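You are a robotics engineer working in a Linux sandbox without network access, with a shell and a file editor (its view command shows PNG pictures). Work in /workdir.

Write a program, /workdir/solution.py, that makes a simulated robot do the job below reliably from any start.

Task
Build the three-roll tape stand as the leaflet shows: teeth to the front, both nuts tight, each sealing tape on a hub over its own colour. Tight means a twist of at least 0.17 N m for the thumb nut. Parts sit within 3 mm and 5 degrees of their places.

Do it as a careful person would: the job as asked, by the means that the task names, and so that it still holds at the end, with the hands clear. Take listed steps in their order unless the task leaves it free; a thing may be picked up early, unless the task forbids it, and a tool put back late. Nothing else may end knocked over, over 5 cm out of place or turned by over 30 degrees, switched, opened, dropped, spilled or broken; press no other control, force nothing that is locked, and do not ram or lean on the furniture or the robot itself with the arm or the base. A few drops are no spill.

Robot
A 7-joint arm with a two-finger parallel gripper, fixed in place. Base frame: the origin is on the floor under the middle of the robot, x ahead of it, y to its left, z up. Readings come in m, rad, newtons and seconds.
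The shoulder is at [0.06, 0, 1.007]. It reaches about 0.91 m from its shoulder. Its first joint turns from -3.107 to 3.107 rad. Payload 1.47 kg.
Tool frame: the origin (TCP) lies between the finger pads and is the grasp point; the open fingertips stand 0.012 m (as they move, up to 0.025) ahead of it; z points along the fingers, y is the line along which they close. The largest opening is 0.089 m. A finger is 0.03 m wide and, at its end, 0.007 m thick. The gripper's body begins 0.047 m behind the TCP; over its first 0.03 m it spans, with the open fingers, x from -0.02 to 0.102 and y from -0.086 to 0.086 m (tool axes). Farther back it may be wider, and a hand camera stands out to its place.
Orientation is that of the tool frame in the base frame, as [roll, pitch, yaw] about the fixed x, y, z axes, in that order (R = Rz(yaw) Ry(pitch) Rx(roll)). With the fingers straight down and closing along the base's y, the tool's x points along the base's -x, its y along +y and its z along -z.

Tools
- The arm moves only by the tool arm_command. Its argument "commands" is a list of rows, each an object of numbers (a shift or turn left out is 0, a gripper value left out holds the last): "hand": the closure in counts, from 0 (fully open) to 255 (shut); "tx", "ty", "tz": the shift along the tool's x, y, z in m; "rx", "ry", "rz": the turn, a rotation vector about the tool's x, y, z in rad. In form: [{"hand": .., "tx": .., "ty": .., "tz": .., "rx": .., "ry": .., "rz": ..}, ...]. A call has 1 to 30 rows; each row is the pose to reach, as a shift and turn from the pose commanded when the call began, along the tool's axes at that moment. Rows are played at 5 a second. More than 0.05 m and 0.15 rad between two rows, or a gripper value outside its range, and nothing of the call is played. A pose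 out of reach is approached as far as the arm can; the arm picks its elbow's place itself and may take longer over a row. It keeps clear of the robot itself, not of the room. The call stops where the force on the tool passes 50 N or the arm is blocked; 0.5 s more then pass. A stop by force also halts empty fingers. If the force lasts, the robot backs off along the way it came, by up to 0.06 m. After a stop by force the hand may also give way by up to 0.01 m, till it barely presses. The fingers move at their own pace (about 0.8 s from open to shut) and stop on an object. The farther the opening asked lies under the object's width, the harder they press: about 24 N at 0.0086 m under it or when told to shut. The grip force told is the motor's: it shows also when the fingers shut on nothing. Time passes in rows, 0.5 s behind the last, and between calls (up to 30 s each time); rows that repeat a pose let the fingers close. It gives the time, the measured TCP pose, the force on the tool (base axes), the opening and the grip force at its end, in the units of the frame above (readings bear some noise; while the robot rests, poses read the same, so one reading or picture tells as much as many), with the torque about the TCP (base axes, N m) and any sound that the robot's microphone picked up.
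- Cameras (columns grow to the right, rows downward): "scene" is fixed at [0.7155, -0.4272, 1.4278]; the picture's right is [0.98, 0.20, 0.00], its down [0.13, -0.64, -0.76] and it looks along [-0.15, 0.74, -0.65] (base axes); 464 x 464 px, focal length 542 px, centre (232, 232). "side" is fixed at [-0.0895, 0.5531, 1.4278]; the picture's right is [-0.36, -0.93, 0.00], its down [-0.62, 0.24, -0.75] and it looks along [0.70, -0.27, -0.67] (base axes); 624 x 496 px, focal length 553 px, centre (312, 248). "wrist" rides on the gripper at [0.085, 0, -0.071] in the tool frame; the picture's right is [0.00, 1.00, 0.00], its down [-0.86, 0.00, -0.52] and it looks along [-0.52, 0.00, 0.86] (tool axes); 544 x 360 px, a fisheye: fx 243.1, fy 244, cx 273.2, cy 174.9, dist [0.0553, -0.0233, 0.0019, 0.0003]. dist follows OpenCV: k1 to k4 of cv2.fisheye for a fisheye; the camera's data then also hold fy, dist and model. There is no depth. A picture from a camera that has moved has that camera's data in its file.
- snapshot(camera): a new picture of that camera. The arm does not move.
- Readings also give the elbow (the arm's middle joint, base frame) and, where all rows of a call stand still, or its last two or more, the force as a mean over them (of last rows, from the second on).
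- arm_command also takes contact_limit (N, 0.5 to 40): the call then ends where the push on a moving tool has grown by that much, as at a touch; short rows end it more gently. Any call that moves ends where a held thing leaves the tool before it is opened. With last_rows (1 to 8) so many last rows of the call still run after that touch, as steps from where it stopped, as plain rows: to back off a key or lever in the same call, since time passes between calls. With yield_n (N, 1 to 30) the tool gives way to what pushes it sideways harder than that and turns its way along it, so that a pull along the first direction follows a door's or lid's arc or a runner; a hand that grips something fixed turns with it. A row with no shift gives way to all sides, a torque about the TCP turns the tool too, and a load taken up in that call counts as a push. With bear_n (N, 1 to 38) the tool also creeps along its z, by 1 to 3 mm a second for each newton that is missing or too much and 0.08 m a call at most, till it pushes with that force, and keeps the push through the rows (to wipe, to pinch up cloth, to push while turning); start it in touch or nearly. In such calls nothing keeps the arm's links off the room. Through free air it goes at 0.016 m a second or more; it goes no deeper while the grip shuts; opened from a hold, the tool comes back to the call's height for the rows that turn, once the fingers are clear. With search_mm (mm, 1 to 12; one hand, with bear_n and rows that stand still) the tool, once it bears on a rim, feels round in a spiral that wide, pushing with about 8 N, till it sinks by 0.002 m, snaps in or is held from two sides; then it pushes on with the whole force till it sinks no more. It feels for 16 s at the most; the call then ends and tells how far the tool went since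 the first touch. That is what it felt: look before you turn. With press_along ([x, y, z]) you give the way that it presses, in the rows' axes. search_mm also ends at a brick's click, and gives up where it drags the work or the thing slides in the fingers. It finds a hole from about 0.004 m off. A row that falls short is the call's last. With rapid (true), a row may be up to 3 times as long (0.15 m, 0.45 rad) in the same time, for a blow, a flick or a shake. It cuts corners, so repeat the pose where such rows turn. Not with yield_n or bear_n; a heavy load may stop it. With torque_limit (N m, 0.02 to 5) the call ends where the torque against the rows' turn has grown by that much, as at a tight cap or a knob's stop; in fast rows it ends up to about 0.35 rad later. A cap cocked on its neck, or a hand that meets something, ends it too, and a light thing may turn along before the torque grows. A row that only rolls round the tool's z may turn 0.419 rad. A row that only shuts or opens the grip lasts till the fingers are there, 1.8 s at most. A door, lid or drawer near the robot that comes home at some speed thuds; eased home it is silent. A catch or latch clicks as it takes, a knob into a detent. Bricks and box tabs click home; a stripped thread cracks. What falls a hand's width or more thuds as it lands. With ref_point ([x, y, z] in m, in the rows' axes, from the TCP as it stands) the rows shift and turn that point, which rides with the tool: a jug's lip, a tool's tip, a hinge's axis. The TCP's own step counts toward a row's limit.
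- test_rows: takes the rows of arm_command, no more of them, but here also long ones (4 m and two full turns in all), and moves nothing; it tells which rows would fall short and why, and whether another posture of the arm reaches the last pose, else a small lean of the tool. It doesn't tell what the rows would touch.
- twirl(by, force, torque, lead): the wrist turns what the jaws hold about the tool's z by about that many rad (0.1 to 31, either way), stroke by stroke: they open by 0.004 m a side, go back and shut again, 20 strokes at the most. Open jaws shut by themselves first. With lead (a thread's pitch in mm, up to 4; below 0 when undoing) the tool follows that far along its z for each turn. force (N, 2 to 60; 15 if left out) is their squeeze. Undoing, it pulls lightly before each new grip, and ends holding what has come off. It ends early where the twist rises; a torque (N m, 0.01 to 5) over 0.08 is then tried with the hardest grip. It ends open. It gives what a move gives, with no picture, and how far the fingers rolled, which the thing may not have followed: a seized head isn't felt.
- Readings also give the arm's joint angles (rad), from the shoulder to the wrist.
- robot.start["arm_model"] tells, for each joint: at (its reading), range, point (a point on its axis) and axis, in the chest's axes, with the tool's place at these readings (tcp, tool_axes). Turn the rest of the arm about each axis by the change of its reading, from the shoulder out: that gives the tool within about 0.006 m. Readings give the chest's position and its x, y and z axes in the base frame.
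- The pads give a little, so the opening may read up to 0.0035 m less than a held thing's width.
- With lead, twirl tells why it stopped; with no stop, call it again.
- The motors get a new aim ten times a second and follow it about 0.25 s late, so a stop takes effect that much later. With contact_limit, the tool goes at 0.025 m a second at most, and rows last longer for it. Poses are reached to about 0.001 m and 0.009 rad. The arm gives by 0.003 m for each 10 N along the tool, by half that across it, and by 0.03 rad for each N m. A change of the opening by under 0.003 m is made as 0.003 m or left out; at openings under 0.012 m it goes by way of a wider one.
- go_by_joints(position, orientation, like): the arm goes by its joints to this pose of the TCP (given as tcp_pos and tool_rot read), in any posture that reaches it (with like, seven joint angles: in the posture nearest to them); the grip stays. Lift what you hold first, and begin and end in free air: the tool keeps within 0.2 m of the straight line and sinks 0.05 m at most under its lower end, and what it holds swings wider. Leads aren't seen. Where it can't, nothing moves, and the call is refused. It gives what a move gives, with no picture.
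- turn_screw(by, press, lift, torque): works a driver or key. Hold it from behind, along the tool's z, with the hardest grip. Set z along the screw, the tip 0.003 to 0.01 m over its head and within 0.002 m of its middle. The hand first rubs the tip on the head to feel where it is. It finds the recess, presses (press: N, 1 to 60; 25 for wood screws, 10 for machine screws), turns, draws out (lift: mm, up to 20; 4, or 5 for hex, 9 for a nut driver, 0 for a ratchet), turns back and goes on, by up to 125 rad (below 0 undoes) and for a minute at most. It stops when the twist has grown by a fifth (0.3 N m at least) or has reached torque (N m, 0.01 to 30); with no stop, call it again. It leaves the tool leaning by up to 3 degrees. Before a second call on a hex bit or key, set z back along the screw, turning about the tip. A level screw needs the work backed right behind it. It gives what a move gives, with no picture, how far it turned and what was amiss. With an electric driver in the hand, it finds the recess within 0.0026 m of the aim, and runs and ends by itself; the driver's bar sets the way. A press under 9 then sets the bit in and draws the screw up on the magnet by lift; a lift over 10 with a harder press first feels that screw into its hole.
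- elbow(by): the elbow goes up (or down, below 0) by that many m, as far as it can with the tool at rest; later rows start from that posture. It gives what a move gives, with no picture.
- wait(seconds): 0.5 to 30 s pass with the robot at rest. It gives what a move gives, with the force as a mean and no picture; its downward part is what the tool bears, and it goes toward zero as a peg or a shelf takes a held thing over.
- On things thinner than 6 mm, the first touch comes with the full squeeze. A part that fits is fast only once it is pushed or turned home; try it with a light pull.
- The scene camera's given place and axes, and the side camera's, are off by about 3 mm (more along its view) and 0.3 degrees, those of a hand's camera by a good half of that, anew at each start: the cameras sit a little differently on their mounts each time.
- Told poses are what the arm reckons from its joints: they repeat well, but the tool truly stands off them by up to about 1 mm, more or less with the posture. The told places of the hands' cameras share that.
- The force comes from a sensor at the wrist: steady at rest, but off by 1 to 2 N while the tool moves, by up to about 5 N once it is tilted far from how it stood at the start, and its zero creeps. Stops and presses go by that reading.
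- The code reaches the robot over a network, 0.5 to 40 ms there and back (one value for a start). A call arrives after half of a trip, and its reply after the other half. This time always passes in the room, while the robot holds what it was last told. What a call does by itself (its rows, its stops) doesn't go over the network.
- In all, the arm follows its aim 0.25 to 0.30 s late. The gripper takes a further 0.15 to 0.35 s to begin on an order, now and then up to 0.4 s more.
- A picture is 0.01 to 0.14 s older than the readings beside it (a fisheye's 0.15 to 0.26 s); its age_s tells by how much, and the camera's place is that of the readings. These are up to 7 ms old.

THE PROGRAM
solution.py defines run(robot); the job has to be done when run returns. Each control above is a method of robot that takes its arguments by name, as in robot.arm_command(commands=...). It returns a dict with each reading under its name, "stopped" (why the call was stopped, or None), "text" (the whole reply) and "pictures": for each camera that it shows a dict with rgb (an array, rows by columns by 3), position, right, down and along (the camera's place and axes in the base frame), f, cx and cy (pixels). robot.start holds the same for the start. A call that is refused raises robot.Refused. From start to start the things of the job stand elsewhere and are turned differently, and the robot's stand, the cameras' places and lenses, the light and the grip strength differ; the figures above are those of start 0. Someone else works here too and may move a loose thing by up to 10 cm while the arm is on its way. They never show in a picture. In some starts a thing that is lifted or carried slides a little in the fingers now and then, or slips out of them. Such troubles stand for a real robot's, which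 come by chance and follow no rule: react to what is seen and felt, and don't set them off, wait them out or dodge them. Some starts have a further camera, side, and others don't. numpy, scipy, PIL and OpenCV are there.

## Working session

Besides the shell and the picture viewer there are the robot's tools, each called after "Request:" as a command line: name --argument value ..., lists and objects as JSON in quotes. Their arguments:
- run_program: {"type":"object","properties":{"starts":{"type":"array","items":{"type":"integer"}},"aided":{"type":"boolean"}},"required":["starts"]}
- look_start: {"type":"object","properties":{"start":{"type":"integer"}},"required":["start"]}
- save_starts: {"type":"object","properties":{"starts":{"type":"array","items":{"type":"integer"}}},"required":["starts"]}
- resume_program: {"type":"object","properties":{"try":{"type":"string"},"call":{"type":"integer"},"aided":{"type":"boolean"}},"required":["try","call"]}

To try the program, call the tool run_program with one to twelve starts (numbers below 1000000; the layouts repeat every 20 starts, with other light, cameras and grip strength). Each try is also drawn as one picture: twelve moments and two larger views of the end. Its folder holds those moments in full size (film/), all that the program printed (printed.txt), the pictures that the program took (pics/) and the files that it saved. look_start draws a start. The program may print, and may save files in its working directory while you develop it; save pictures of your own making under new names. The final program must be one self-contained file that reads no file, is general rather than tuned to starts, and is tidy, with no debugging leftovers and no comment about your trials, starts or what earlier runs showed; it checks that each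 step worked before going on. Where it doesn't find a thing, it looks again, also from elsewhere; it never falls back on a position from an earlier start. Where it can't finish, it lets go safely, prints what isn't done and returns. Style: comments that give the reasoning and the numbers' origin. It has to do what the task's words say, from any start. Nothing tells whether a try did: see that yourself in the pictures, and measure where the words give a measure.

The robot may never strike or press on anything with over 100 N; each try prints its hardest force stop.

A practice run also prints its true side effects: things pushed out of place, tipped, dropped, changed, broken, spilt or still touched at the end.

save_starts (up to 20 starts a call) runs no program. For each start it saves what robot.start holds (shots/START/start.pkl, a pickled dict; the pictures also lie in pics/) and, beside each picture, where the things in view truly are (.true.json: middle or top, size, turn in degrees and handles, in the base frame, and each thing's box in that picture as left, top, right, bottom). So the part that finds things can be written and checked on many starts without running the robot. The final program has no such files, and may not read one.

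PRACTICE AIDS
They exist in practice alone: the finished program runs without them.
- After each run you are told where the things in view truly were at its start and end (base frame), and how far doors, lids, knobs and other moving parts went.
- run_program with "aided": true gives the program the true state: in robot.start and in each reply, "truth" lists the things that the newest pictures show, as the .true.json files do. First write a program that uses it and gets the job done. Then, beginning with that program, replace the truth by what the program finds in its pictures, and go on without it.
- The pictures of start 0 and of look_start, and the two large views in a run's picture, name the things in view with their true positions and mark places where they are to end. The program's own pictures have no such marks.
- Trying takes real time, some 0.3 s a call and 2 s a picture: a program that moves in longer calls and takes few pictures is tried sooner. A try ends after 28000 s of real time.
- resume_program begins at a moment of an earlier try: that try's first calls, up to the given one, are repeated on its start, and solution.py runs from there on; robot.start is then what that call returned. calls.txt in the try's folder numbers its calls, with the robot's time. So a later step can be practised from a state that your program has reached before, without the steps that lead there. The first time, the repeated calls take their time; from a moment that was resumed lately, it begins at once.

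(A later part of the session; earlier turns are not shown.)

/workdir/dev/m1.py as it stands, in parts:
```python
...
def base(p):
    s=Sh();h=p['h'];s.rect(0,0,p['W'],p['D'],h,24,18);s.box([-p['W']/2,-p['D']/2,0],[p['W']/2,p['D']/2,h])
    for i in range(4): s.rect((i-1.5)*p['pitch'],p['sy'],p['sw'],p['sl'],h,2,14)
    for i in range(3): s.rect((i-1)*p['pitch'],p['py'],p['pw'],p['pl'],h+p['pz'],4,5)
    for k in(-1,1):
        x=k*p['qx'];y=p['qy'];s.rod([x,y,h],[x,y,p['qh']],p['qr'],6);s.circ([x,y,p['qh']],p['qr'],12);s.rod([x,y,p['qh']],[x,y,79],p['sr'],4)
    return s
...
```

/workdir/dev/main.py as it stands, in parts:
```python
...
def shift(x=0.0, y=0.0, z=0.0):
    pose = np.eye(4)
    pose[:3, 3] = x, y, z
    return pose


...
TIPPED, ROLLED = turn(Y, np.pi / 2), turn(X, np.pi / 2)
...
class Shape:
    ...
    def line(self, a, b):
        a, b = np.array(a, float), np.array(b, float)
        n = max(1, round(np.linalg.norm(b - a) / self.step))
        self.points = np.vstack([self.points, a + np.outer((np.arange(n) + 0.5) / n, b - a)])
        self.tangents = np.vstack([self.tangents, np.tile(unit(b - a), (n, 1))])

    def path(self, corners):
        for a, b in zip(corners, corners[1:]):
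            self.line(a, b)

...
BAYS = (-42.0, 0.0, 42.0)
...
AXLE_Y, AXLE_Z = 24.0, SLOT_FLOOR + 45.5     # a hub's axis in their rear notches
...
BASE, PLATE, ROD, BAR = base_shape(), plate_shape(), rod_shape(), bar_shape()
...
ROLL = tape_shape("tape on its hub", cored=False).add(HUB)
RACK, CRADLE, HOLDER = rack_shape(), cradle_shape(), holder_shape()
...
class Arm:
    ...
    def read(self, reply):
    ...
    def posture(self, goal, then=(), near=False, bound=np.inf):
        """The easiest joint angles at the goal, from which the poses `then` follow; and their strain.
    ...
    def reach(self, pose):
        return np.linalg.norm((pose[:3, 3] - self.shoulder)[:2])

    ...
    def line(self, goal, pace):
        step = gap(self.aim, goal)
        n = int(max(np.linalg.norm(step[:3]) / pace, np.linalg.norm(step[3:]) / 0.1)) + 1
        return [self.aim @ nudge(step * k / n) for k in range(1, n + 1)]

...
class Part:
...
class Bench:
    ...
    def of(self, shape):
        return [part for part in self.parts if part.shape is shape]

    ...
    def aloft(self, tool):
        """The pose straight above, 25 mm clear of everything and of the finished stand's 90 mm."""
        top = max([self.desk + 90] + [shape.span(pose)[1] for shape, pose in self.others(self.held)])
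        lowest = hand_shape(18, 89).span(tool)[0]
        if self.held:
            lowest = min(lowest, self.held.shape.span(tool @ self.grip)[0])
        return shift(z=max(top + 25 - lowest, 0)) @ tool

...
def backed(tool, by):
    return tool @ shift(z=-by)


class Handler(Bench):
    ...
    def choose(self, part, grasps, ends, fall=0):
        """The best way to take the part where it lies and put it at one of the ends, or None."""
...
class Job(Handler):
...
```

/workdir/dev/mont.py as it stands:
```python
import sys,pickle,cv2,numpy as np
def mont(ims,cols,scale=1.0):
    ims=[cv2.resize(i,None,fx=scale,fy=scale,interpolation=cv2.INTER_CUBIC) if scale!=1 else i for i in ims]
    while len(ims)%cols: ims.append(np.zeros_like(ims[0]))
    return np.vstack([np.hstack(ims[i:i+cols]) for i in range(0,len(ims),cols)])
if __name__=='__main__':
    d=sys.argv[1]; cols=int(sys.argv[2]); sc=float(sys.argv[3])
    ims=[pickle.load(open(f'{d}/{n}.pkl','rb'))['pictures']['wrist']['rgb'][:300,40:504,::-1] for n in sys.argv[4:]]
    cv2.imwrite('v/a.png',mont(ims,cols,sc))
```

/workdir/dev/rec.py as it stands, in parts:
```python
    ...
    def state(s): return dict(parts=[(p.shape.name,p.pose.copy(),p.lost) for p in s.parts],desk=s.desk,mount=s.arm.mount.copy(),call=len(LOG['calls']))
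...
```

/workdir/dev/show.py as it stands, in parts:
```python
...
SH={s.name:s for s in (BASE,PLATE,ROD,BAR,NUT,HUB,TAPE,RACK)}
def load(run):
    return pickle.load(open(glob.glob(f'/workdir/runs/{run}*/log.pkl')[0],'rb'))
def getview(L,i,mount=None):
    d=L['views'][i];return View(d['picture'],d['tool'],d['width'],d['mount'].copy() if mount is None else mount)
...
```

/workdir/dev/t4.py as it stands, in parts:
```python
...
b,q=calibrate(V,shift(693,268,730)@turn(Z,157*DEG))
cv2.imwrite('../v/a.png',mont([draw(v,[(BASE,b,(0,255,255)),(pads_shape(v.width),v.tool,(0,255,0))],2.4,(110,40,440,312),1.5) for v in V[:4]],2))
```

```bash
cd /workdir && cat dev/calls.py dev/show.py && python3 - <<'E'
import pickle,numpy as np
np.set_printoptions(precision=3,suppress=True,linewidth=200)
L=pickle.load(open('runs/019_start23/log.pkl','rb'))
for i in range(406,418):
    n,k,d,v=L['calls'][i]
    print(i+1,n,len(k.get('commands',[])) or '',d.get('tcp_pos'),d.get('tool_rot'),d.get('ft_force'),d.get('wrist_torque'),d.get('joint angles'),d.get('elbow'),(d.get('stopped') or '')[:50])
E
ls runs/019_start23; sed -n 1,160p runs/019_start23/log.txt | cut -c1-170 | grep -v refit
```

```text
from show import *
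L=load(sys.argv[1]);a,b=int(sys.argv[2]),int(sys.argv[3])
for i,(n,k,d,nv) in enumerate(L['calls'],1):
    if a<=i<=b:
        if n=='snapshot':
            print(i,'snap view',nv,[(t['centre'],t['yaw'],t['tilt']) for t in d.get('truth',[]) if len(sys.argv)>4 and sys.argv[4] in t['name']]);continue
        if 'refused' in d: print(i,n,d,k);continue
        r=k.get('commands',[{}]);
        print(i,n[:6],len(r),'h',r[-1].get('hand'),{x:y for x,y in k.items() if x not in('commands','position','orientation','like','seconds')},d['t'],np.array(d['tcp_pos'])*1000,'w%.1f g%.0f'%(d['width']*1000,d['grasp_force']),d['ft_force'],np.round(d['joint angles'],1).tolist() if n[0]=='g' else '',(d['stopped'] or '')[:50],{x:y for x,y in d.items() if 'sound' in x or 'heard' in x})
from main import *
import pickle,sys,glob
from mont import mont
np.set_printoptions(precision=2,suppress=True,linewidth=200)
SH={s.name:s for s in (BASE,PLATE,ROD,BAR,NUT,HUB,TAPE,RACK)}
def load(run):
    return pickle.load(open(glob.glob(f'/workdir/runs/{run}*/log.pkl')[0],'rb'))
def getview(L,i,mount=None):
    d=L['views'][i];return View(d['picture'],d['tool'],d['width'],d['mount'].copy() if mount is None else mount)
def draw(v,items,sc=2,box=(40,0,504,312),gain=1.0):
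    im=cv2.resize((v.rgb[:,:,::-1]*gain).clip(0,255).astype(np.uint8),None,fx=sc,fy=sc,interpolation=cv2.INTER_CUBIC)
    for sh,p,col in items:
        P,_=sh.outline(place(inv(p),v.camera[:3,3]));P=place(p,P)
        if sh.name!='pads':P=P[v.sees(P)]
        for u in v.project(P): cv2.circle(im,tuple((((u+.5)*sc-.5)*8).astype(int).tolist()),8 if sc>2 else 6,col,-1,cv2.LINE_AA,3)
    x0,y0,x1,y1=[int(b*sc) for b in box];return im[y0:y1,x0:x1]
def byview(L,i,sc=2,box=(40,0,504,312),gain=1.3,only_last=True):
    F=[f for f in L['fits'] if i in f['views']]
    v=getview(L,i,F[-1]['mount'] if F else None)
    if only_last:
        G=[]
        for f in F: G=[g for g in G if g['shape']!=f['shape'] or apart(g['after'],f['after'])>10]+[f]
        F=G
    im=np.ascontiguousarray(draw(v,[(SH[f['shape']],f['after'],(0,255,255) if f['shape']=='base' else (0,255,0)) for f in F if f['shape'] in SH],sc,box,gain))
    cv2.putText(im,f"{i} "+' '.join('%.2f'%f['support'] for f in F)[:60],(5,18),0,.55,(255,255,255),2);return im
if __name__=='__main__':
    L=load(sys.argv[1]);cols=int(sys.argv[2]);sc=float(sys.argv[3])
    cv2.imwrite('/workdir/v/a.png',mont([byview(L,int(i),sc) for i in sys.argv[4:]],cols))
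407 wait  [0.6875, -0.2235, 0.8719] [3.142, -0.14, 1.665] [-0.3, 0.5, 0.2] [-0.07, -0.04, 0.02] [-0.384, 0.86, 0.002, 1.038, 0.127, 1.311, -2.086] [0.2981, -0.0961, 1.158] 
408 snapshot  None None None None None None 
409 go_by_joints  [0.6889, -0.2522, 0.8721] [3.14, -0.141, -2.386] [-0.6, 0.6, 0.1] [-0.1, -0.07, 0.02] [-0.323, 0.932, -0.031, 0.913, -0.101, 1.363, 2.068] [0.3122, -0.0859, 1.1402] 
410 arm_command 2 [0.6879, -0.2528, 0.872] [3.14, -0.142, -2.395] [-0.5, 0.9, -0.1] [-0.14, -0.06, 0.03] [-0.325, 0.93, -0.033, 0.915, -0.099, 1.365, 2.073] [0.3122, -0.0859, 1.1402] 
411 wait  [0.688, -0.2527, 0.872] [3.14, -0.142, -2.395] [-0.6, 0.8, 0.1] [-0.12, -0.07, 0.03] [-0.325, 0.932, -0.033, 0.915, -0.099, 1.365, 2.073] [0.3122, -0.0859, 1.1402] 
412 snapshot  None None None None None None 
413 go_by_joints  [0.8254, -0.3213, 0.8827] [-3.123, -0.551, -0.358] [-36.4, -1.2, 11.0] [0.8, -0.51, 1.33] [-0.433, 1.134, 0.066, 0.747, -0.01, 0.712, -0.065] [0.323, -0.1179, 1.0831] 
414 arm_command 2 [0.8259, -0.325, 0.8833] [-3.112, -0.562, -0.342] [-7.9, -1.0, 3.7] [-0.02, 0.0, 0.16] [-0.45, 1.133, 0.089, 0.754, -0.002, 0.7, -0.101] [0.321, -0.1209, 1.0838] stopped in row 2: the force on the tool passed its
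415 wait  [0.8256, -0.3249, 0.8838] [-3.126, -0.562, -0.353] [-4.6, -1.4, 3.6] [0.06, 0.03, 0.06] [-0.44, 1.126, 0.07, 0.764, -0.01, 0.693, -0.073] [0.3211, -0.119, 1.0859] 
416 go_by_joints  [0.7003, -0.2773, 0.8779] [-2.95, -0.162, -1.389] [-0.3, 0.4, 0.6] [-0.04, 0.0, -0.01] [-0.503, 0.695, 0.138, 1.393, -0.155, 0.813, 1.059] [0.263, -0.1031, 1.199] 
417 go_by_joints  [0.575, -0.231, 0.8722] [-3.138, -0.134, -2.429] [-0.3, 0.6, 0.4] [-0.07, -0.02, 0.02] [-0.367, 0.452, -0.014, 1.709, -0.133, 1.044, 2.121] [0.2229, -0.0628, 1.248] 
418 arm_command 2 [0.5759, -0.2305, 0.872] [3.138, -0.145, -2.428] [-0.7, 0.3, 0.0] [-0.04, -0.1, 0.02] [-0.363, 0.463, -0.014, 1.691, -0.136, 1.063, 2.124] [0.2258, -0.064, 1.2461] 
calls.txt
film
film.png
log.pkl
log.txt
pics
printed.txt
solution.py
[15 v2 10s]   best base [ 508. -159.  725.] up [0.0, 0.0, 1.0] d  0.72 err [ 4. -0. -4.] tilt 0
[15 v2 10s] spy 0 base [ 508. -159.  725.] 0.72 err [ 4. -0. -4.] tilt 0
[32 v5 19s]   best base [ 506. -161.  726.] up [0.0, 0.0, 1.0] d [-1.3 -2.6  0.3  0.   0.   0.2] 0.50 err [ 2. -2. -4.] tilt 0
[32 v5 25s]   best plate rack [533. 114. 730.] up [0.0, 0.0, 1.0] d  0.56 
[32 v5 25s] spy 1 plate rack [533. 114. 730.] 0.56 
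[44 v8 33s]   best plate rack [533. 114. 729.] up [0.0, 0.0, 1.0] d [-0.4  0.  -0.1  0.   0.   4. ] 0.55 
[44 v8 33s]   best cheek plate [532. 168. 735.] up [0.0, 0.0, 1.0] d [-0.   0.  -0.2  0.   0.  -0.5] 0.71 err [ 1. -1. -1.] tilt 0
[44 v8 33s]   best cheek plate [532. 132. 735.] up [0.0, 0.0, 1.0] d [ 0. -0. -0.  0.  0. -1.] 0.65 err [ 0. -1. -1.] tilt 0
[44 v8 33s]   best cheek plate [533.  96. 736.] up [0.0, 0.0, 1.0] d [   0.    -0.1    0.3    0.     0.  3141.4] 0.67 err [ 0. -1. -0.] tilt 0
[44 v8 33s]   best cheek plate [534.  60. 736.] up [0.0, 0.0, 1.0] d [-0.1 -0.   0.4  0.   0.  -2.1] 0.65 err [ 0. -1. -0.] tilt 0
[44 v8 39s]   best rest of rod and bar [323. 113. 730.] up [0.0, 0.0, 1.0] d  0.66 
[44 v8 39s] spy 2 rest of rod and bar [323. 113. 730.] 0.66 
[59 v11 47s]   best rest of rod and bar [323. 113. 730.] up [0.0, 0.0, 1.0] d [-0.3 -0.1  0.3  0.   0.   1.5] 0.65 
[59 v11 47s]   best guide rod [350. 113. 750.] up [-1.0, 0.0, 0.0] d [ 0.6 -0.4  0.1 -0.1  0.   0. ] 0.62 err [ 0. -1. -0.] tilt 9
[59 v11 48s]   best tear bar [301. 114. 745.] up [0.0, 0.0, 1.0] d [-0.1 -0.1 -1.   0.   0.  -0.7] 0.74 err [ 1. -0. -1.] tilt 0
[59 v11 57s]   best roll holder [ 429. -402.  731.] up [0.0, 0.0, 1.0] d  0.75 
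[59 v11 57s] spy 3 roll holder [ 429. -402.  731.] 0.75 
[73 v14 65s]   best roll holder [ 428. -402.  730.] up [0.0, 0.0, 1.0] d [-0.3 -0.2 -1.   0.   0.  -0.3] 0.74 err [ 0. -1. 12.] tilt 0
[73 v14 65s]   best sealing tape [ 340. -436.  766.] up [0.0, 0.0, 1.0] d [-0.2 -0.3 -0.4  0.   0.  -0. ] 0.74 err [-0. -1. -1.] tilt 0
[73 v14 65s]   best sealing tape [ 430. -430.  766.] up [0.0, 0.0, 1.0] d [-0.   0.  -0.6  0.   0.  -0. ] 0.78 err [ 0. -1. -1.] tilt 0
[73 v14 65s]   best sealing tape [ 520. -424.  766.] up [0.0, 0.0, 1.0] d [-0.2  0.2 -0.3  0.   0.  -0. ] 0.81 err [ 0. -0. -1.] tilt 0
[73 v14 65s]   best roll hub [ 335. -362.  756.] up [0.0, 0.0, 1.0] d [ 0.3 -0.1  0.7  0.   0.  -0. ] 0.84 err [ 0. -1.  0.] tilt 0
[73 v14 65s]   best roll hub [ 425. -356.  756.] up [0.0, 0.0, 1.0] d [ 0.2  0.   0.8  0.   0.  -0. ] 0.88 err [ 0. -1.  0.] tilt 0
[73 v14 65s]   best roll hub [ 515. -350.  757.] up [0.0, 0.0, 1.0] d [ 0.2  0.   0.9  0.   0.  -0. ] 0.78 err [ 0. -0.  1.] tilt 0
[73 v14 68s]   best thumb nut [ 298. -203.  736.] up [0.0, 0.0, 1.0] d  0.67 err [ 1. -2. -1.] tilt 0
[73 v14 68s] spy 4 thumb nut [ 298. -203.  736.] 0.67 err [ 1. -2. -1.] tilt 0
[73 v14 70s]   best thumb nut [ 328. -152.  737.] up [0.0, 0.0, 1.0] d  0.65 err [ 1. -1. -0.] tilt 0
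[73 v14 70s] spy 5 thumb nut [ 328. -152.  737.] 0.65 err [ 1. -1. -0.] tilt 0
[73 v14 70s] ADVANCE ['fitting a cheek plate'] []
[74 v14 71s] choose cheek plate ('cost 0.0 w12 lean 0/0 room 2.1', [444.0, -143.0, 743.0], [0.0, 0.0, 1.0])
[84 v16 76s]   feel left 0.4 calls 1 [-0.3  0.7  0.2]
[90 v17 79s]   held cheek plate [ 0.1  0.3 -0.7  1.8 -1.6 -3. ] 0.70 w12.1 err [ 0. -0. -0.] tilt 0 
[96 v18 83s]   held cheek plate [-0.2  0.3 -0.3 -0.3 -0.6  0.1] 0.65 w12.1 err [ 1. -0.  0.] tilt 0 
[100 v19 85s]   held cheek plate [-0.3  0.   0.4 -0.7 -1.4 -0.1] 0.69 w12.1 err [ 1. -1. -1.] tilt 0 
[103 v19 87s]   feel left 1.4 calls 2 [-0.2  1.2  2.1]
[103 v19 87s]   offer True [ 0.2  0.4 -0.2 -1.6 -1.2 -1.2]
[108 v20 89s]   best cheek plate [ 445. -143.  744.] up [0.0, -0.0, 1.0] d [ 0.3  0.2 -0.1 -0.1 -0.2 -1.2] 0.76 err [ 1. -1. -0.] tilt 0
[108 v20 89s] ADVANCE ['fitting a cheek plate'] []
[109 v20 89s] choose cheek plate ('cost 0.0 w12 lean 0/0 room 2.0', [485.0, -154.0, 744.0], [0.0, 0.0, 1.0])
[119 v22 93s]   feel left 0.8 calls 1 [0.  0.6 0.5]
[125 v23 96s]   held cheek plate [-0.2  1.1 -0.9  5.4 -1.2  2.2] 0.56 w12.1 err [-1. -1. -1.] tilt 1 
[131 v24 100s]   held cheek plate [-0.2  0.4 -0.3  1.4 -0.5 -0.6] 0.67 w12.1 err [ 0. -1.  0.] tilt 0 
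[135 v25 103s]   held cheek plate [-0.2 -0.1  0.3  0.5 -1.3  0.5] 0.70 w12.1 err [ 0. -0. -1.] tilt 0 
[137 v25 104s]   feel left 1.2 calls 1 [-0.5 -0.1  0.5]
[137 v25 104s]   offer True [ 0.4  0.  -0.4 -3.   2.1 -0. ]
[142 v26 106s]   best cheek plate [ 485. -154.  743.] up [0.02, -0.0, 1.0] d [  0.8   0.4  -0.1  -2.6 -15.2  -0.3] 0.77 err [ 1. -1. -1.] tilt 0
[142 v26 106s] ADVANCE ['fitting a cheek plate'] []
[143 v26 107s] choose cheek plate ('cost 0.0 w12 lean 0/0 room 1.9', [525.0, -165.0, 743.0], [0.0, 0.0, 1.0])
[152 v28 111s]   feel left 0.6 calls 1 [-0.1  0.7  0.1]
[158 v29 114s]   held cheek plate [-0.2  0.4 -1.   2.   5.8  0.5] 0.67 w12.1 err [ 0. -0. -0.] tilt 1 
[163 v30 118s]   held cheek plate [ 0.2 -0.9 -0.1 -0.4 -2.2  1.6] 0.68 w12.1 err [-0. -0. -0.] tilt 0 
[167 v31 120s]   held cheek plate [ 0.2  0.   0.2  1.7 -3.6  0.4] 0.72 w12.1 err [ 1. -0. -0.] tilt 0 
[170 v31 121s]   feel left 1.7 calls 2 [-0.7 -0.1  2.5]
[170 v31 121s]   offer True [ 0.2  0.2  0.2 -1.  -3.3 -1.5]
[175 v32 124s]   best cheek plate [ 525. -165.  744.] up [-0.0, 0.01, 1.0] d [ 0.3  0.8 -0.1  5.7  1.9 -0.1] 0.80 err [ 0. -1. -0.] tilt 0
[175 v32 124s] ADVANCE ['fitting a cheek plate'] []
[176 v32 124s] choose cheek plate ('cost 0.0 w12 lean 0/0 room 20.4', [565.0, -176.0, 744.0], [0.0, 0.0, 1.0])
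[185 v34 128s]   feel left 0.3 calls 1 [-0.3  0.5 -0.1]
[191 v35 132s]   held cheek plate [-0.1  0.6 -0.5  3.4 -2.3 -1.1] 0.55 w12.1 err [ 0. -0. -0.] tilt 1 
[196 v36 136s]   held cheek plate [-0.3  0.8 -0.5  4.4 -4.5  1.1] 0.65 w12.1 err [ 1. -0. -0.] tilt 1 
[200 v37 139s]   held cheek plate [ 0.2  0.1 -0.4  4.8 -2.1  1.1] 0.69 w12.1 err [ 1. -1.  0.] tilt 1 
[203 v37 141s]   feel left 2.2 calls 2 [0.  0.4 0.4]
[203 v37 141s]   offer True [ 0.4  0.3  0.7 -6.9 -3.6  3.8]
[208 v38 143s]   best cheek plate [ 565. -176.  744.] up [-0.01, 0.0, 1.0] d [-0.4  0.3  0.1  1.7  7.   2.1] 0.74 err [ 0. -0. -0.] tilt 0
[208 v38 143s] ADVANCE ['fitting a guide rod'] []
[209 v38 144s] choose guide rod ('cost 0.6 w8 lean 43/45 room 4.8', [499.0, -181.0, 782.0], [-1.0, 0.0, 0.0])
[219 v40 149s]   feel left 0.8 calls 1 [-0.6  0.9  0. ]
[225 v41 152s]   held guide rod [-1.2  0.   5.8 -0.3 -0.8  1.2] 0.84 w8.1 err [-1. -4. -5.] tilt 9 SLID
[232 v42 157s]   held guide rod [-0.   0.7 -0.1 -1.1 -0.5  1.6] 0.77 w8.1 err [ 3. -1. -5.] tilt 24 
[236 v43 160s]   held guide rod [-0.1  0.3  0.1 -0.1 -0.8 -0.9] 0.75 w8.1 err [ 3. -1. -5.] tilt 24 
[238 v43 161s]   feel left 1.0 calls 1 [0.9 0.8 0.1]
[238 v43 161s]   offer True [ 1.6 -0.2  1.   2.  -0.9 -2.9]
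[243 v44 164s]   best guide rod [ 499. -180.  779.] up [-1.0, -0.0, -0.01] d [ 2.3  1.1 -0.1 10.1  9.1 -0.1] 0.58 err [ 2. -0. -3.] tilt 27
[243 v44 164s] ADVANCE ['fitting a guide rod'] ['guide rod']
[261 v47 173s]   best guide rod [ 497. -180.  782.] up [-1.0, -0.0, 0.0] d [  -0.5    0.7   -1.6 3139.9    0.2   -1.1] 0.46 err [ 0. -0. -0.] tilt 27
[261 v47 178s]   best guide rod [ 497. -180.  782.] up [-1.0, 0.0, -0.0] d [-0.5  0.7 -1.6 -1.6  0.9  0.1] 0.44 err [ 0. -0. -0.] tilt 27
[261 v47 178s] spy 6 guide rod [ 497. -180.  782.] 0.46 err [ 0. -0. -0.] tilt 27
[261 v47 178s] choose tear bar ('cost 0.6 w20 lean 0/0 room 12.5', [491.0, -208.0, 787.0], [0.0, 0.0, 1.0])
[270 v49 184s]   feel left 0.5 calls 1 [-0.3  0.6  0.1]
[276 v50 188s]   held tear bar [ 0.6  0.  -0.   0.9 -0.5 -1.3] 0.75 w20.1 err [ 0. -1. -1.] tilt 0 
[282 v51 192s]   held tear bar [-0.2  0.5 -0.3  0.9 -0.2 -0.5] 0.64 w20.1 err [ 0. -1. -1.] tilt 0 
[286 v52 194s]   held tear bar [ 0.2  0.1 -0.1  0.7  1.1 -0.1] 0.65 w20.1 err [ 0. -0. -1.] tilt 0 
[289 v52 196s]   feel left 2.4 calls 2 [-0.2  0.7  0.1]
[289 v52 196s]   offer True [ 0.7  0.2  0.7 -0.4 -1.5 -2.2]
[294 v53 198s]   best tear bar [ 492. -208.  788.] up [0.01, 0.02, 1.0] d [ 0.3  0.2  0.9 23.  -7.2 -1.3] 0.68 err [ 1. -1. -1.] tilt 0
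[294 v53 198s] ADVANCE ['fitting a thumb nut'] []
[295 v53 199s] choose thumb nut ('cost 0.0 w24 lean 0/0 room 3.0', [407.0, -184.0, 807.0], [0.0, 0.0, 1.0])
[304 v55 203s]   feel left 0.9 calls 1 [-0.3  0.6 -0.1]
[310 v56 207s]   held thumb nut [-0.4  1.5 -0.3 -0.3 -0.1 -0. ] 0.56 w23.2 err [ 0. -2. -1.] tilt 0 
[315 v57 212s]   held thumb nut [ 0.6 -0.5  0.9  0.5  3.9 -0. ] 0.57 w23.2 err [-2.  2. -3.] tilt 0 
[319 v58 214s]   held thumb nut [-0.2 -0.1  0.2  0.2  1.6  0. ] 0.55 w23.2 err [-1.  1. -3.] tilt 0 
[322 v58 216s]   feel left 7.6 calls 2 [-0.3  0.7  0.8]
   STOP 324 arm_command stopped in row 3: it sank and bears again, or is held from two sides; the commanded pose i
[324 v58 221s]   offer True [-2.9 -0.7 -2.8  0.3 -7.4 -2.1]
[329 v59 223s]   best thumb nut [ 406. -184.  807.] up [0.01, -0.0, 1.0] d [-0.3 -0.2  0.  -3.7 -5.   0. ] 0.71 err [ 0. -0. -1.] tilt 0
[329 v59 223s] ADVANCE ['tightening a thumb nut'] []
[335 v60 226s]   feel left 0.6 calls 1 [-0.3  0.5  0.4]
[346 v61 307s]   best thumb nut [ 405. -184.  801.] up [-0.0, 0.0, 1.0] d [-1.3 -0.4 -1.   0.5  3.6  0. ] 0.79 err [-1. -1. -2.] tilt 0
[346 v61 307s]   tight True [(18.5, None), (15.708, None), (3.822, 'the twist at the wrist rose to the torque asked for')] [0.27, 0.26]
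[346 v61 307s] ADVANCE ['fitting a thumb nut'] []
[347 v61 307s] choose thumb nut ('cost 0.0 w24 lean 0/0 room 3.2', [576.0, -231.0, 807.0], [0.0, 0.0, 1.0])
[355 v63 311s]   feel left 1.0 calls 1 [-0.4  0.4  0.2]
[361 v64 314s]   held thumb nut [-0.6 -0.2 -0.1  0.   2.5  0. ] 0.52 w23.2 err [ 1. -2. -2.] tilt 0 
[367 v65 318s]   held thumb nut [ 0.3 -0.1  0.5  0.2  1.2  0. ] 0.50 w23.2 err [-2. -1. -2.] tilt 0 
[371 v66 320s]   held thumb nut [ 0.   0.1  0.2  0.1  2.4 -0. ] 0.51 w23.2 err [-2. -1. -3.] tilt 0 
[374 v66 322s]   feel left 7.8 calls 2 [-0.3  0.4  0.4]
   STOP 376 arm_command stopped in row 3: it sank and bears again, or is held from two sides; the commanded pose i
[376 v66 326s]   offer True [-1.7 -0.1 -2.1 -2.8 -4.1 -0. ]
```

```bash
cd /workdir/dev && sed -i "s/SH={s.name:s for s in (BASE,PLATE,ROD,BAR,NUT,HUB,TAPE,RACK)}/SH={s.name:s for s in (BASE,PLATE,ROD,BAR,NUT,HUB,TAPE,RACK,ROLL,CRADLE,HOLDER)}/" show.py && python3 show.py 019 3 1.1 0 1 2 71 72 73
```

```text
(no output)
```

View /workdir/v/a.png

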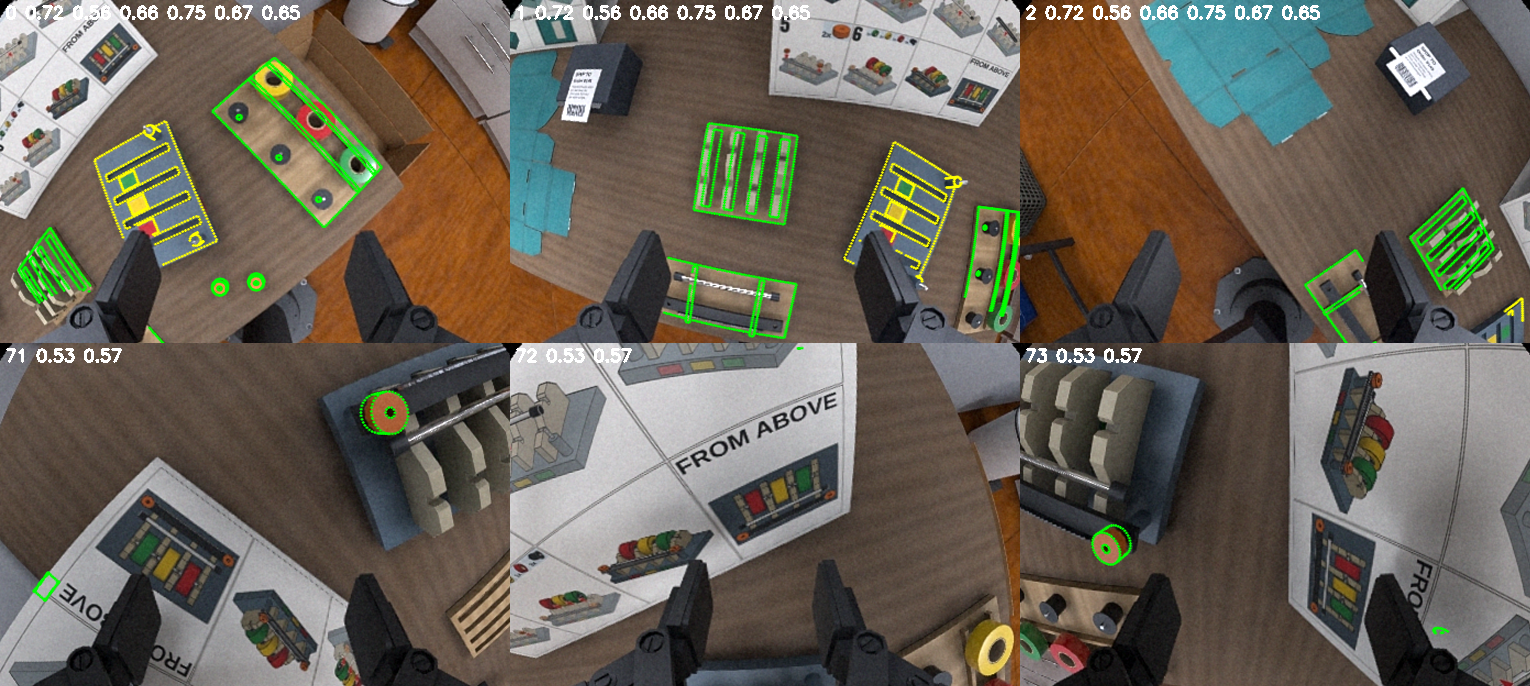

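View /workdir/runs/019_start23/film.png

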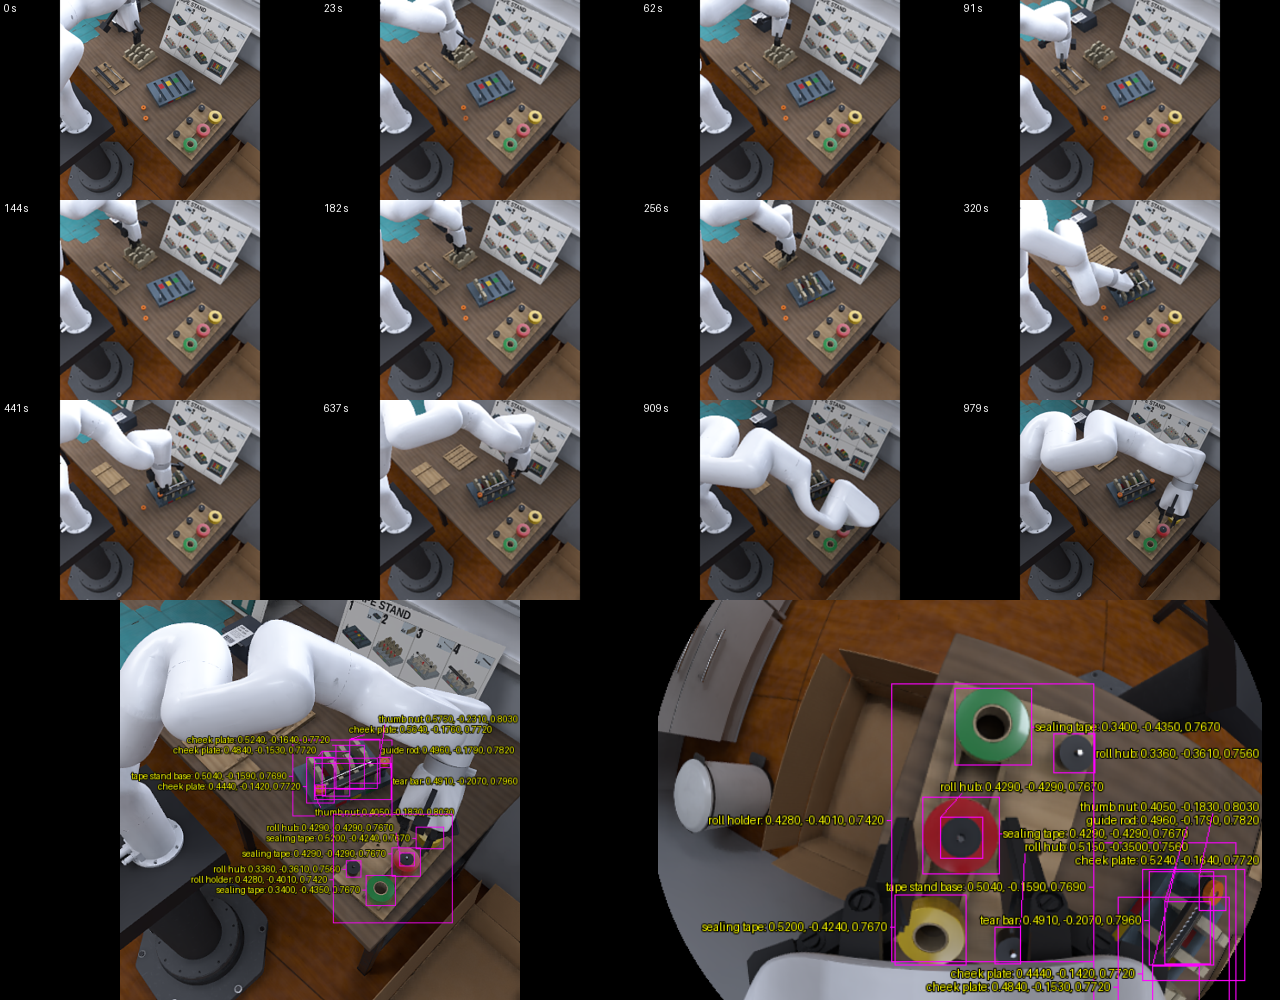

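```bash
cd /workdir && ls shots | head -30 | tr '\n' ' ' && python3 - <<'E'
import json,glob,numpy as np
names=set()
for s in range(20):
    T={}
    for f in sorted(glob.glob(f'shots/{s}/pics/*.true.json')+glob.glob(f'shots/{s}/*.true.json')):
        d=json.load(open(f))
        L=d if isinstance(d,list) else d.get('things',d)
        for t in L:
            names.add(t['name']); T.setdefault(t['name'],t)
    b=T['tape stand base']
    print(s,b['centre'],b['yaw'],[(k,T[k].get('centre'),T[k].get('size'),T[k].get('yaw'),T[k].get('tilt')) for k in T if 'leaf' in k])
print(names)
E
```

```text
0 1 10 11 12 13 14 15 16 17 18 19 2 3 4 5 6 7 8 9 0 [0.628, 0.269, 0.769] 118.0 []
1 [0.532, 0.342, 0.769] 149.0 []
2 [0.578, 0.342, 0.769] -42.0 []
3 [0.504, -0.159, 0.769] -15.0 []
4 [0.554, 0.472, 0.769] -123.0 []
5 [0.553, 0.303, 0.769] 8.0 []
6 [0.519, 0.275, 0.769] -41.0 []
7 [0.562, 0.301, 0.769] 132.0 []
8 [0.693, 0.268, 0.769] 157.0 []
9 [0.541, 0.394, 0.769] -114.0 []
10 [0.428, 0.291, 0.769] -39.0 []
11 [0.509, -0.191, 0.769] 128.0 []
12 [0.5, 0.292, 0.769] 159.0 []
13 [0.543, 0.347, 0.769] 44.0 []
14 [0.568, 0.231, 0.769] -55.0 []
15 [0.531, 0.341, 0.769] 61.0 []
16 [0.431, 0.325, 0.769] -39.0 []
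17 [0.523, 0.294, 0.769] -39.0 []
18 [0.503, -0.195, 0.769] 29.0 []
19 [0.561, 0.335, 0.769] -64.0 []
{'roll hub', 'tear bar', 'cheek plate', 'guide rod', 'thumb nut', 'tape stand base', 'sealing tape', 'roll holder', 'bar holder', 'cheek holder'}
```

```bash
cd /workdir/dev && cat > sim.py <<'E'
"""Rebuilds a Job from a logged state, without a robot."""
from show import *
import main as M
class Fake:
    class Refused(Exception): pass
    def __init__(s,start): s.start=start
def job_from(L,state,start=0,call=None):
    st=pickle.load(open(f'/workdir/shots/{start%20}/start.pkl','rb'))
    j=Job(Fake(st))
    j.parts=[Part(SH[n] if n in SH else getattr(M,'LEAFLET'),p.copy(),l) for n,p,l in state['parts']]
    j.base=j.of(BASE)[0];j.holder=(j.of(HOLDER)+[None])[0];j.desk=state['desk'];j.arm.mount[:]=state['mount']
    c=[c for c in L['calls'][:call or state['call']] if 'tcp_pos' in c[2]][-1]
    j.arm.read(c[2])
    return j
E
python3 - <<'E'
from sim import *
L=load('019');j=job_from(L,L['states'][-1],23)
t=j.of(ROLL)[0]
way=j.choose(t,j.handling[ROLL].fitting,[j.base.pose@shift(BAYS[0]-.75,AXLE_Y,AXLE_Z)@TIPPED],16)
tool=way.start@way.grasp.pose
print(tool,j.arm.limits)
print(j.arm.posture(j.aloft(tool),[tool]))
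g=shift(z=10)@backed(tool,60)
print(g[:3,3],j.aloft(g)[:3,3])
for p in (j.aloft(g),g,tool): print(j.arm.posture(p),[j.arm.reach(p@shift(z=-b)) for b in (0,250)])
print(j.arm.posture(j.aloft(g),[g,tool]))
E
```

```text
[[  -0.48   -0.26   -0.84  447.07]
 [  -0.13    0.97   -0.22 -425.03]
 [   0.87    0.     -0.5   776.47]
 [   0.      0.      0.      1.  ]] [[-3.05  3.05]
 [-2.02  2.06]
 [-3.05  3.05]
 [-0.05  3.16]
 [-3.05  3.05]
 [-1.66  3.11]
 [-3.05  3.05]]
(array([-0.52,  1.18,  0.  ,  0.7 , -0.75,  2.01,  2.3 ]), np.float64(0.061585056798926445))
[ 497.26 -411.58  816.47] [ 497.26 -411.58  870.2 ]
(None, inf) [np.float64(600.4112392395825), np.float64(737.6604093273122)]
(None, inf) [np.float64(600.4112392395825), np.float64(737.6604093273122)]
(array([-0.53,  1.36,  0.  ,  0.63, -0.72,  1.93,  2.37]), np.float64(0.060214644985048124)) [np.float64(574.7763413860359), np.float64(701.0827810614403)]
(None, inf)
```

```bash
cd /workdir && python3 - <<'E'
import cv2,numpy as np,sys
sys.path.insert(0,'dev')
from mont import mont
ims=[]
for s in range(20):
    im=cv2.imread(f'shots/{s}/pics/000_scene.png') if True else None
    im=cv2.resize(im,(380,int(380*im.shape[0]/im.shape[1])))
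    im=cv2.copyMakeBorder(im,0,max(0,330-im.shape[0]),0,0,cv2.BORDER_CONSTANT)[:330]
    cv2.putText(im,str(s),(5,20),0,.7,(0,255,255),2);ims.append(im)
cv2.imwrite('v/a.png',mont(ims,5))
E
```

```text
(no output)
```

View /workdir/v/a.png

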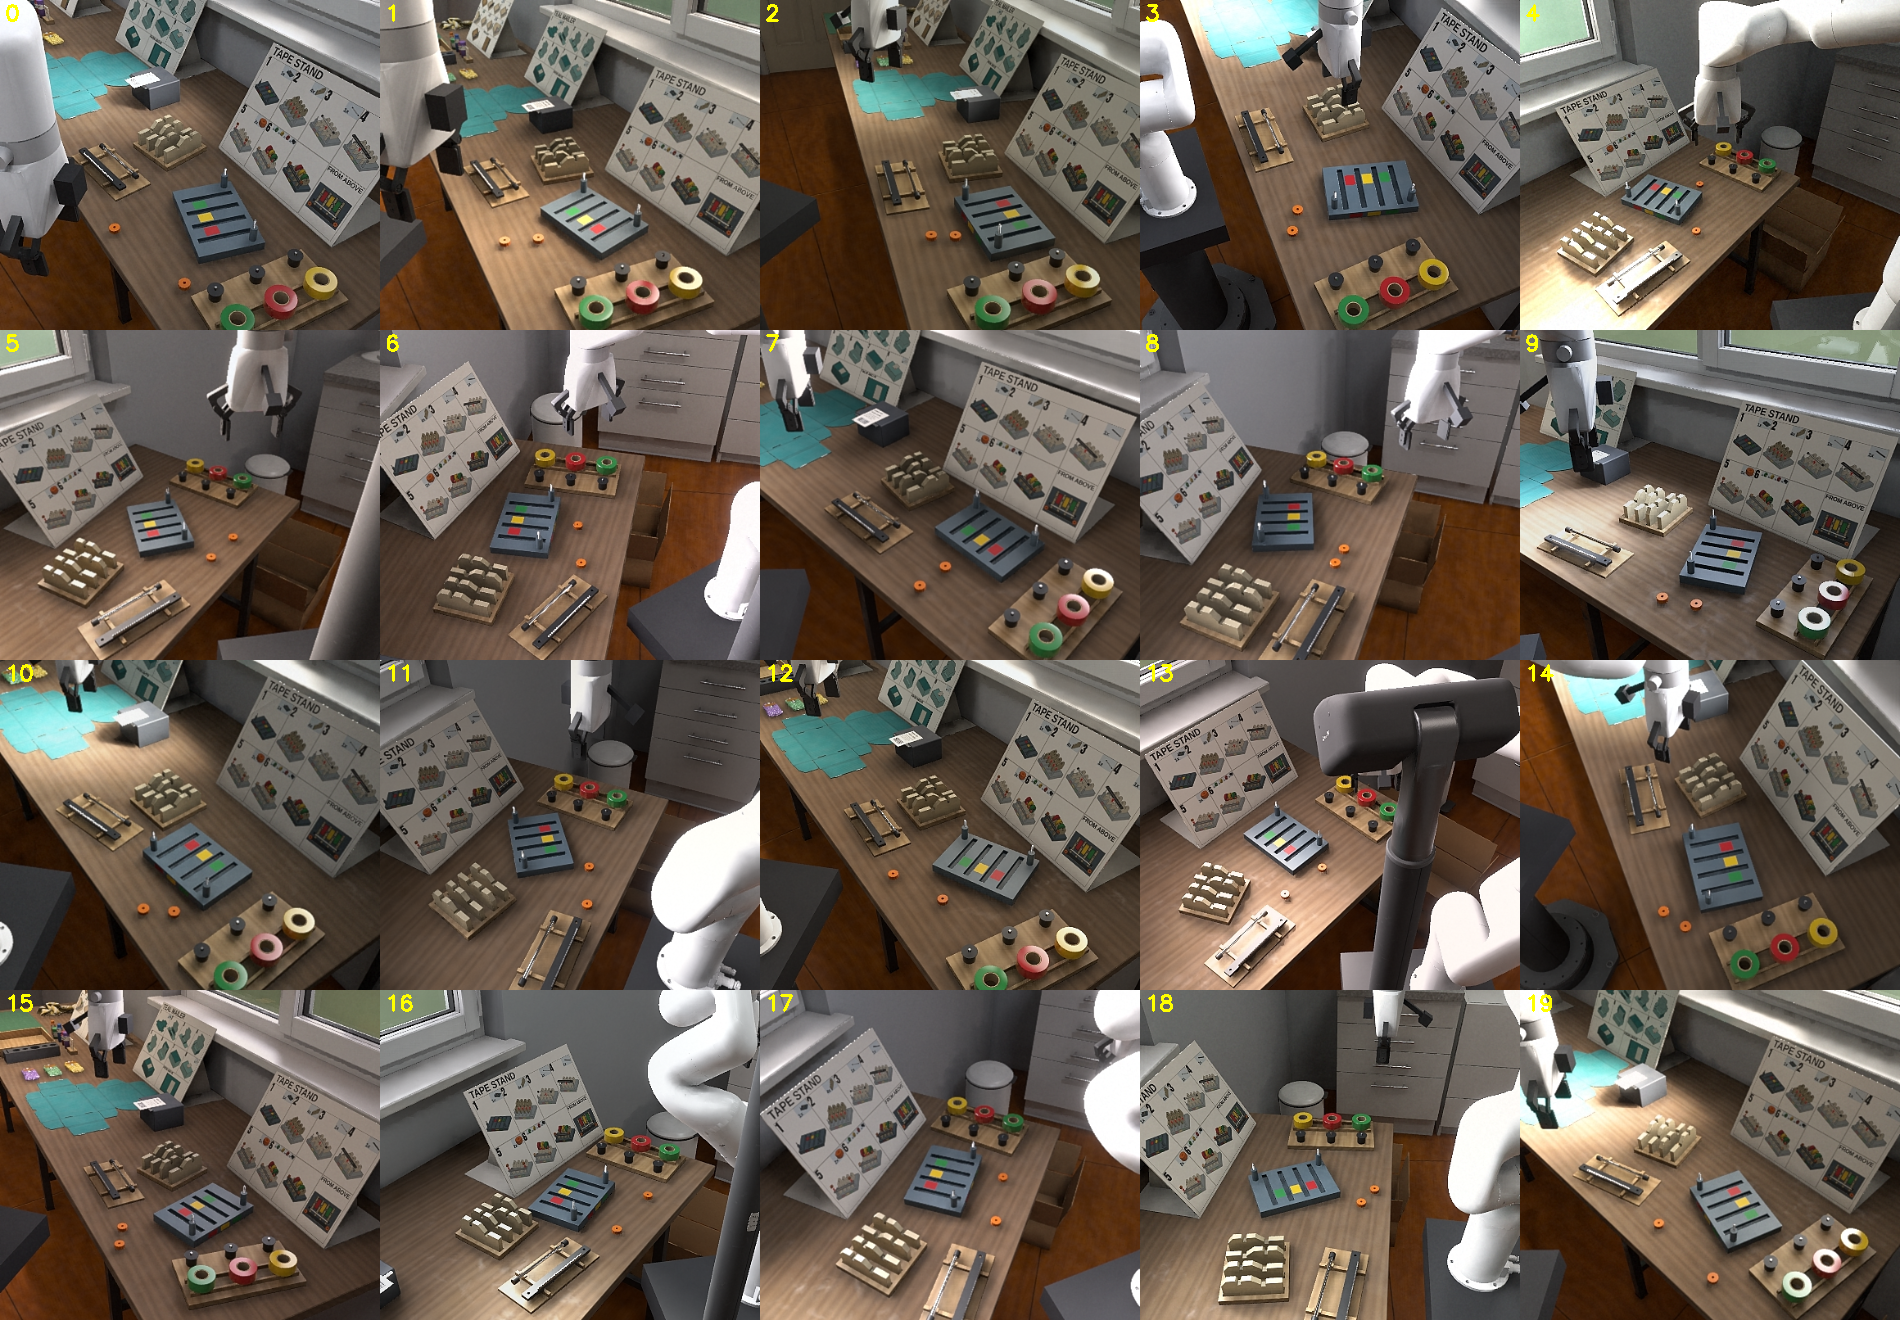

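```bash
cd /workdir/dev && python3 - <<'E'
from show import *
L=load('019')
ims=[]
for i in (1,4,7,72):
    v=getview(L,i);im=cv2.resize(v.rgb[:,:,::-1],None,fx=1.8,fy=1.8,interpolation=cv2.INTER_CUBIC).copy()
    for x in range(0,544,50): cv2.line(im,(int(x*1.8),0),(int(x*1.8),8),(0,255,0));cv2.putText(im,str(x),(int(x*1.8),20),0,.4,(0,255,0))
    for y in range(0,360,50): cv2.line(im,(0,int(y*1.8)),(8,int(y*1.8)),(0,255,0));cv2.putText(im,str(y),(10,int(y*1.8)+4),0,.4,(0,255,0))
    ims.append(im[:500])
cv2.imwrite('../v/a.png',mont(ims,2))
import json
for s in (7,9,11,16,18): print(s,[ (f.split('/')[-1],cv2.imread(f).shape) for f in glob.glob(f'../shots/{s}/pics/*.png')])
E
```

```text
7 [('000_scene.png', (464, 464, 3)), ('000_wrist.png', (360, 544, 3)), ('000_side.png', (496, 624, 3))]
9 [('000_scene.png', (464, 464, 3)), ('000_wrist.png', (360, 544, 3)), ('000_side.png', (496, 624, 3))]
11 [('000_scene.png', (464, 464, 3)), ('000_wrist.png', (360, 544, 3)), ('000_side.png', (496, 624, 3))]
16 [('000_scene.png', (464, 464, 3)), ('000_wrist.png', (360, 544, 3)), ('000_side.png', (496, 624, 3))]
18 [('000_scene.png', (464, 464, 3)), ('000_wrist.png', (360, 544, 3)), ('000_side.png', (496, 624, 3))]
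```

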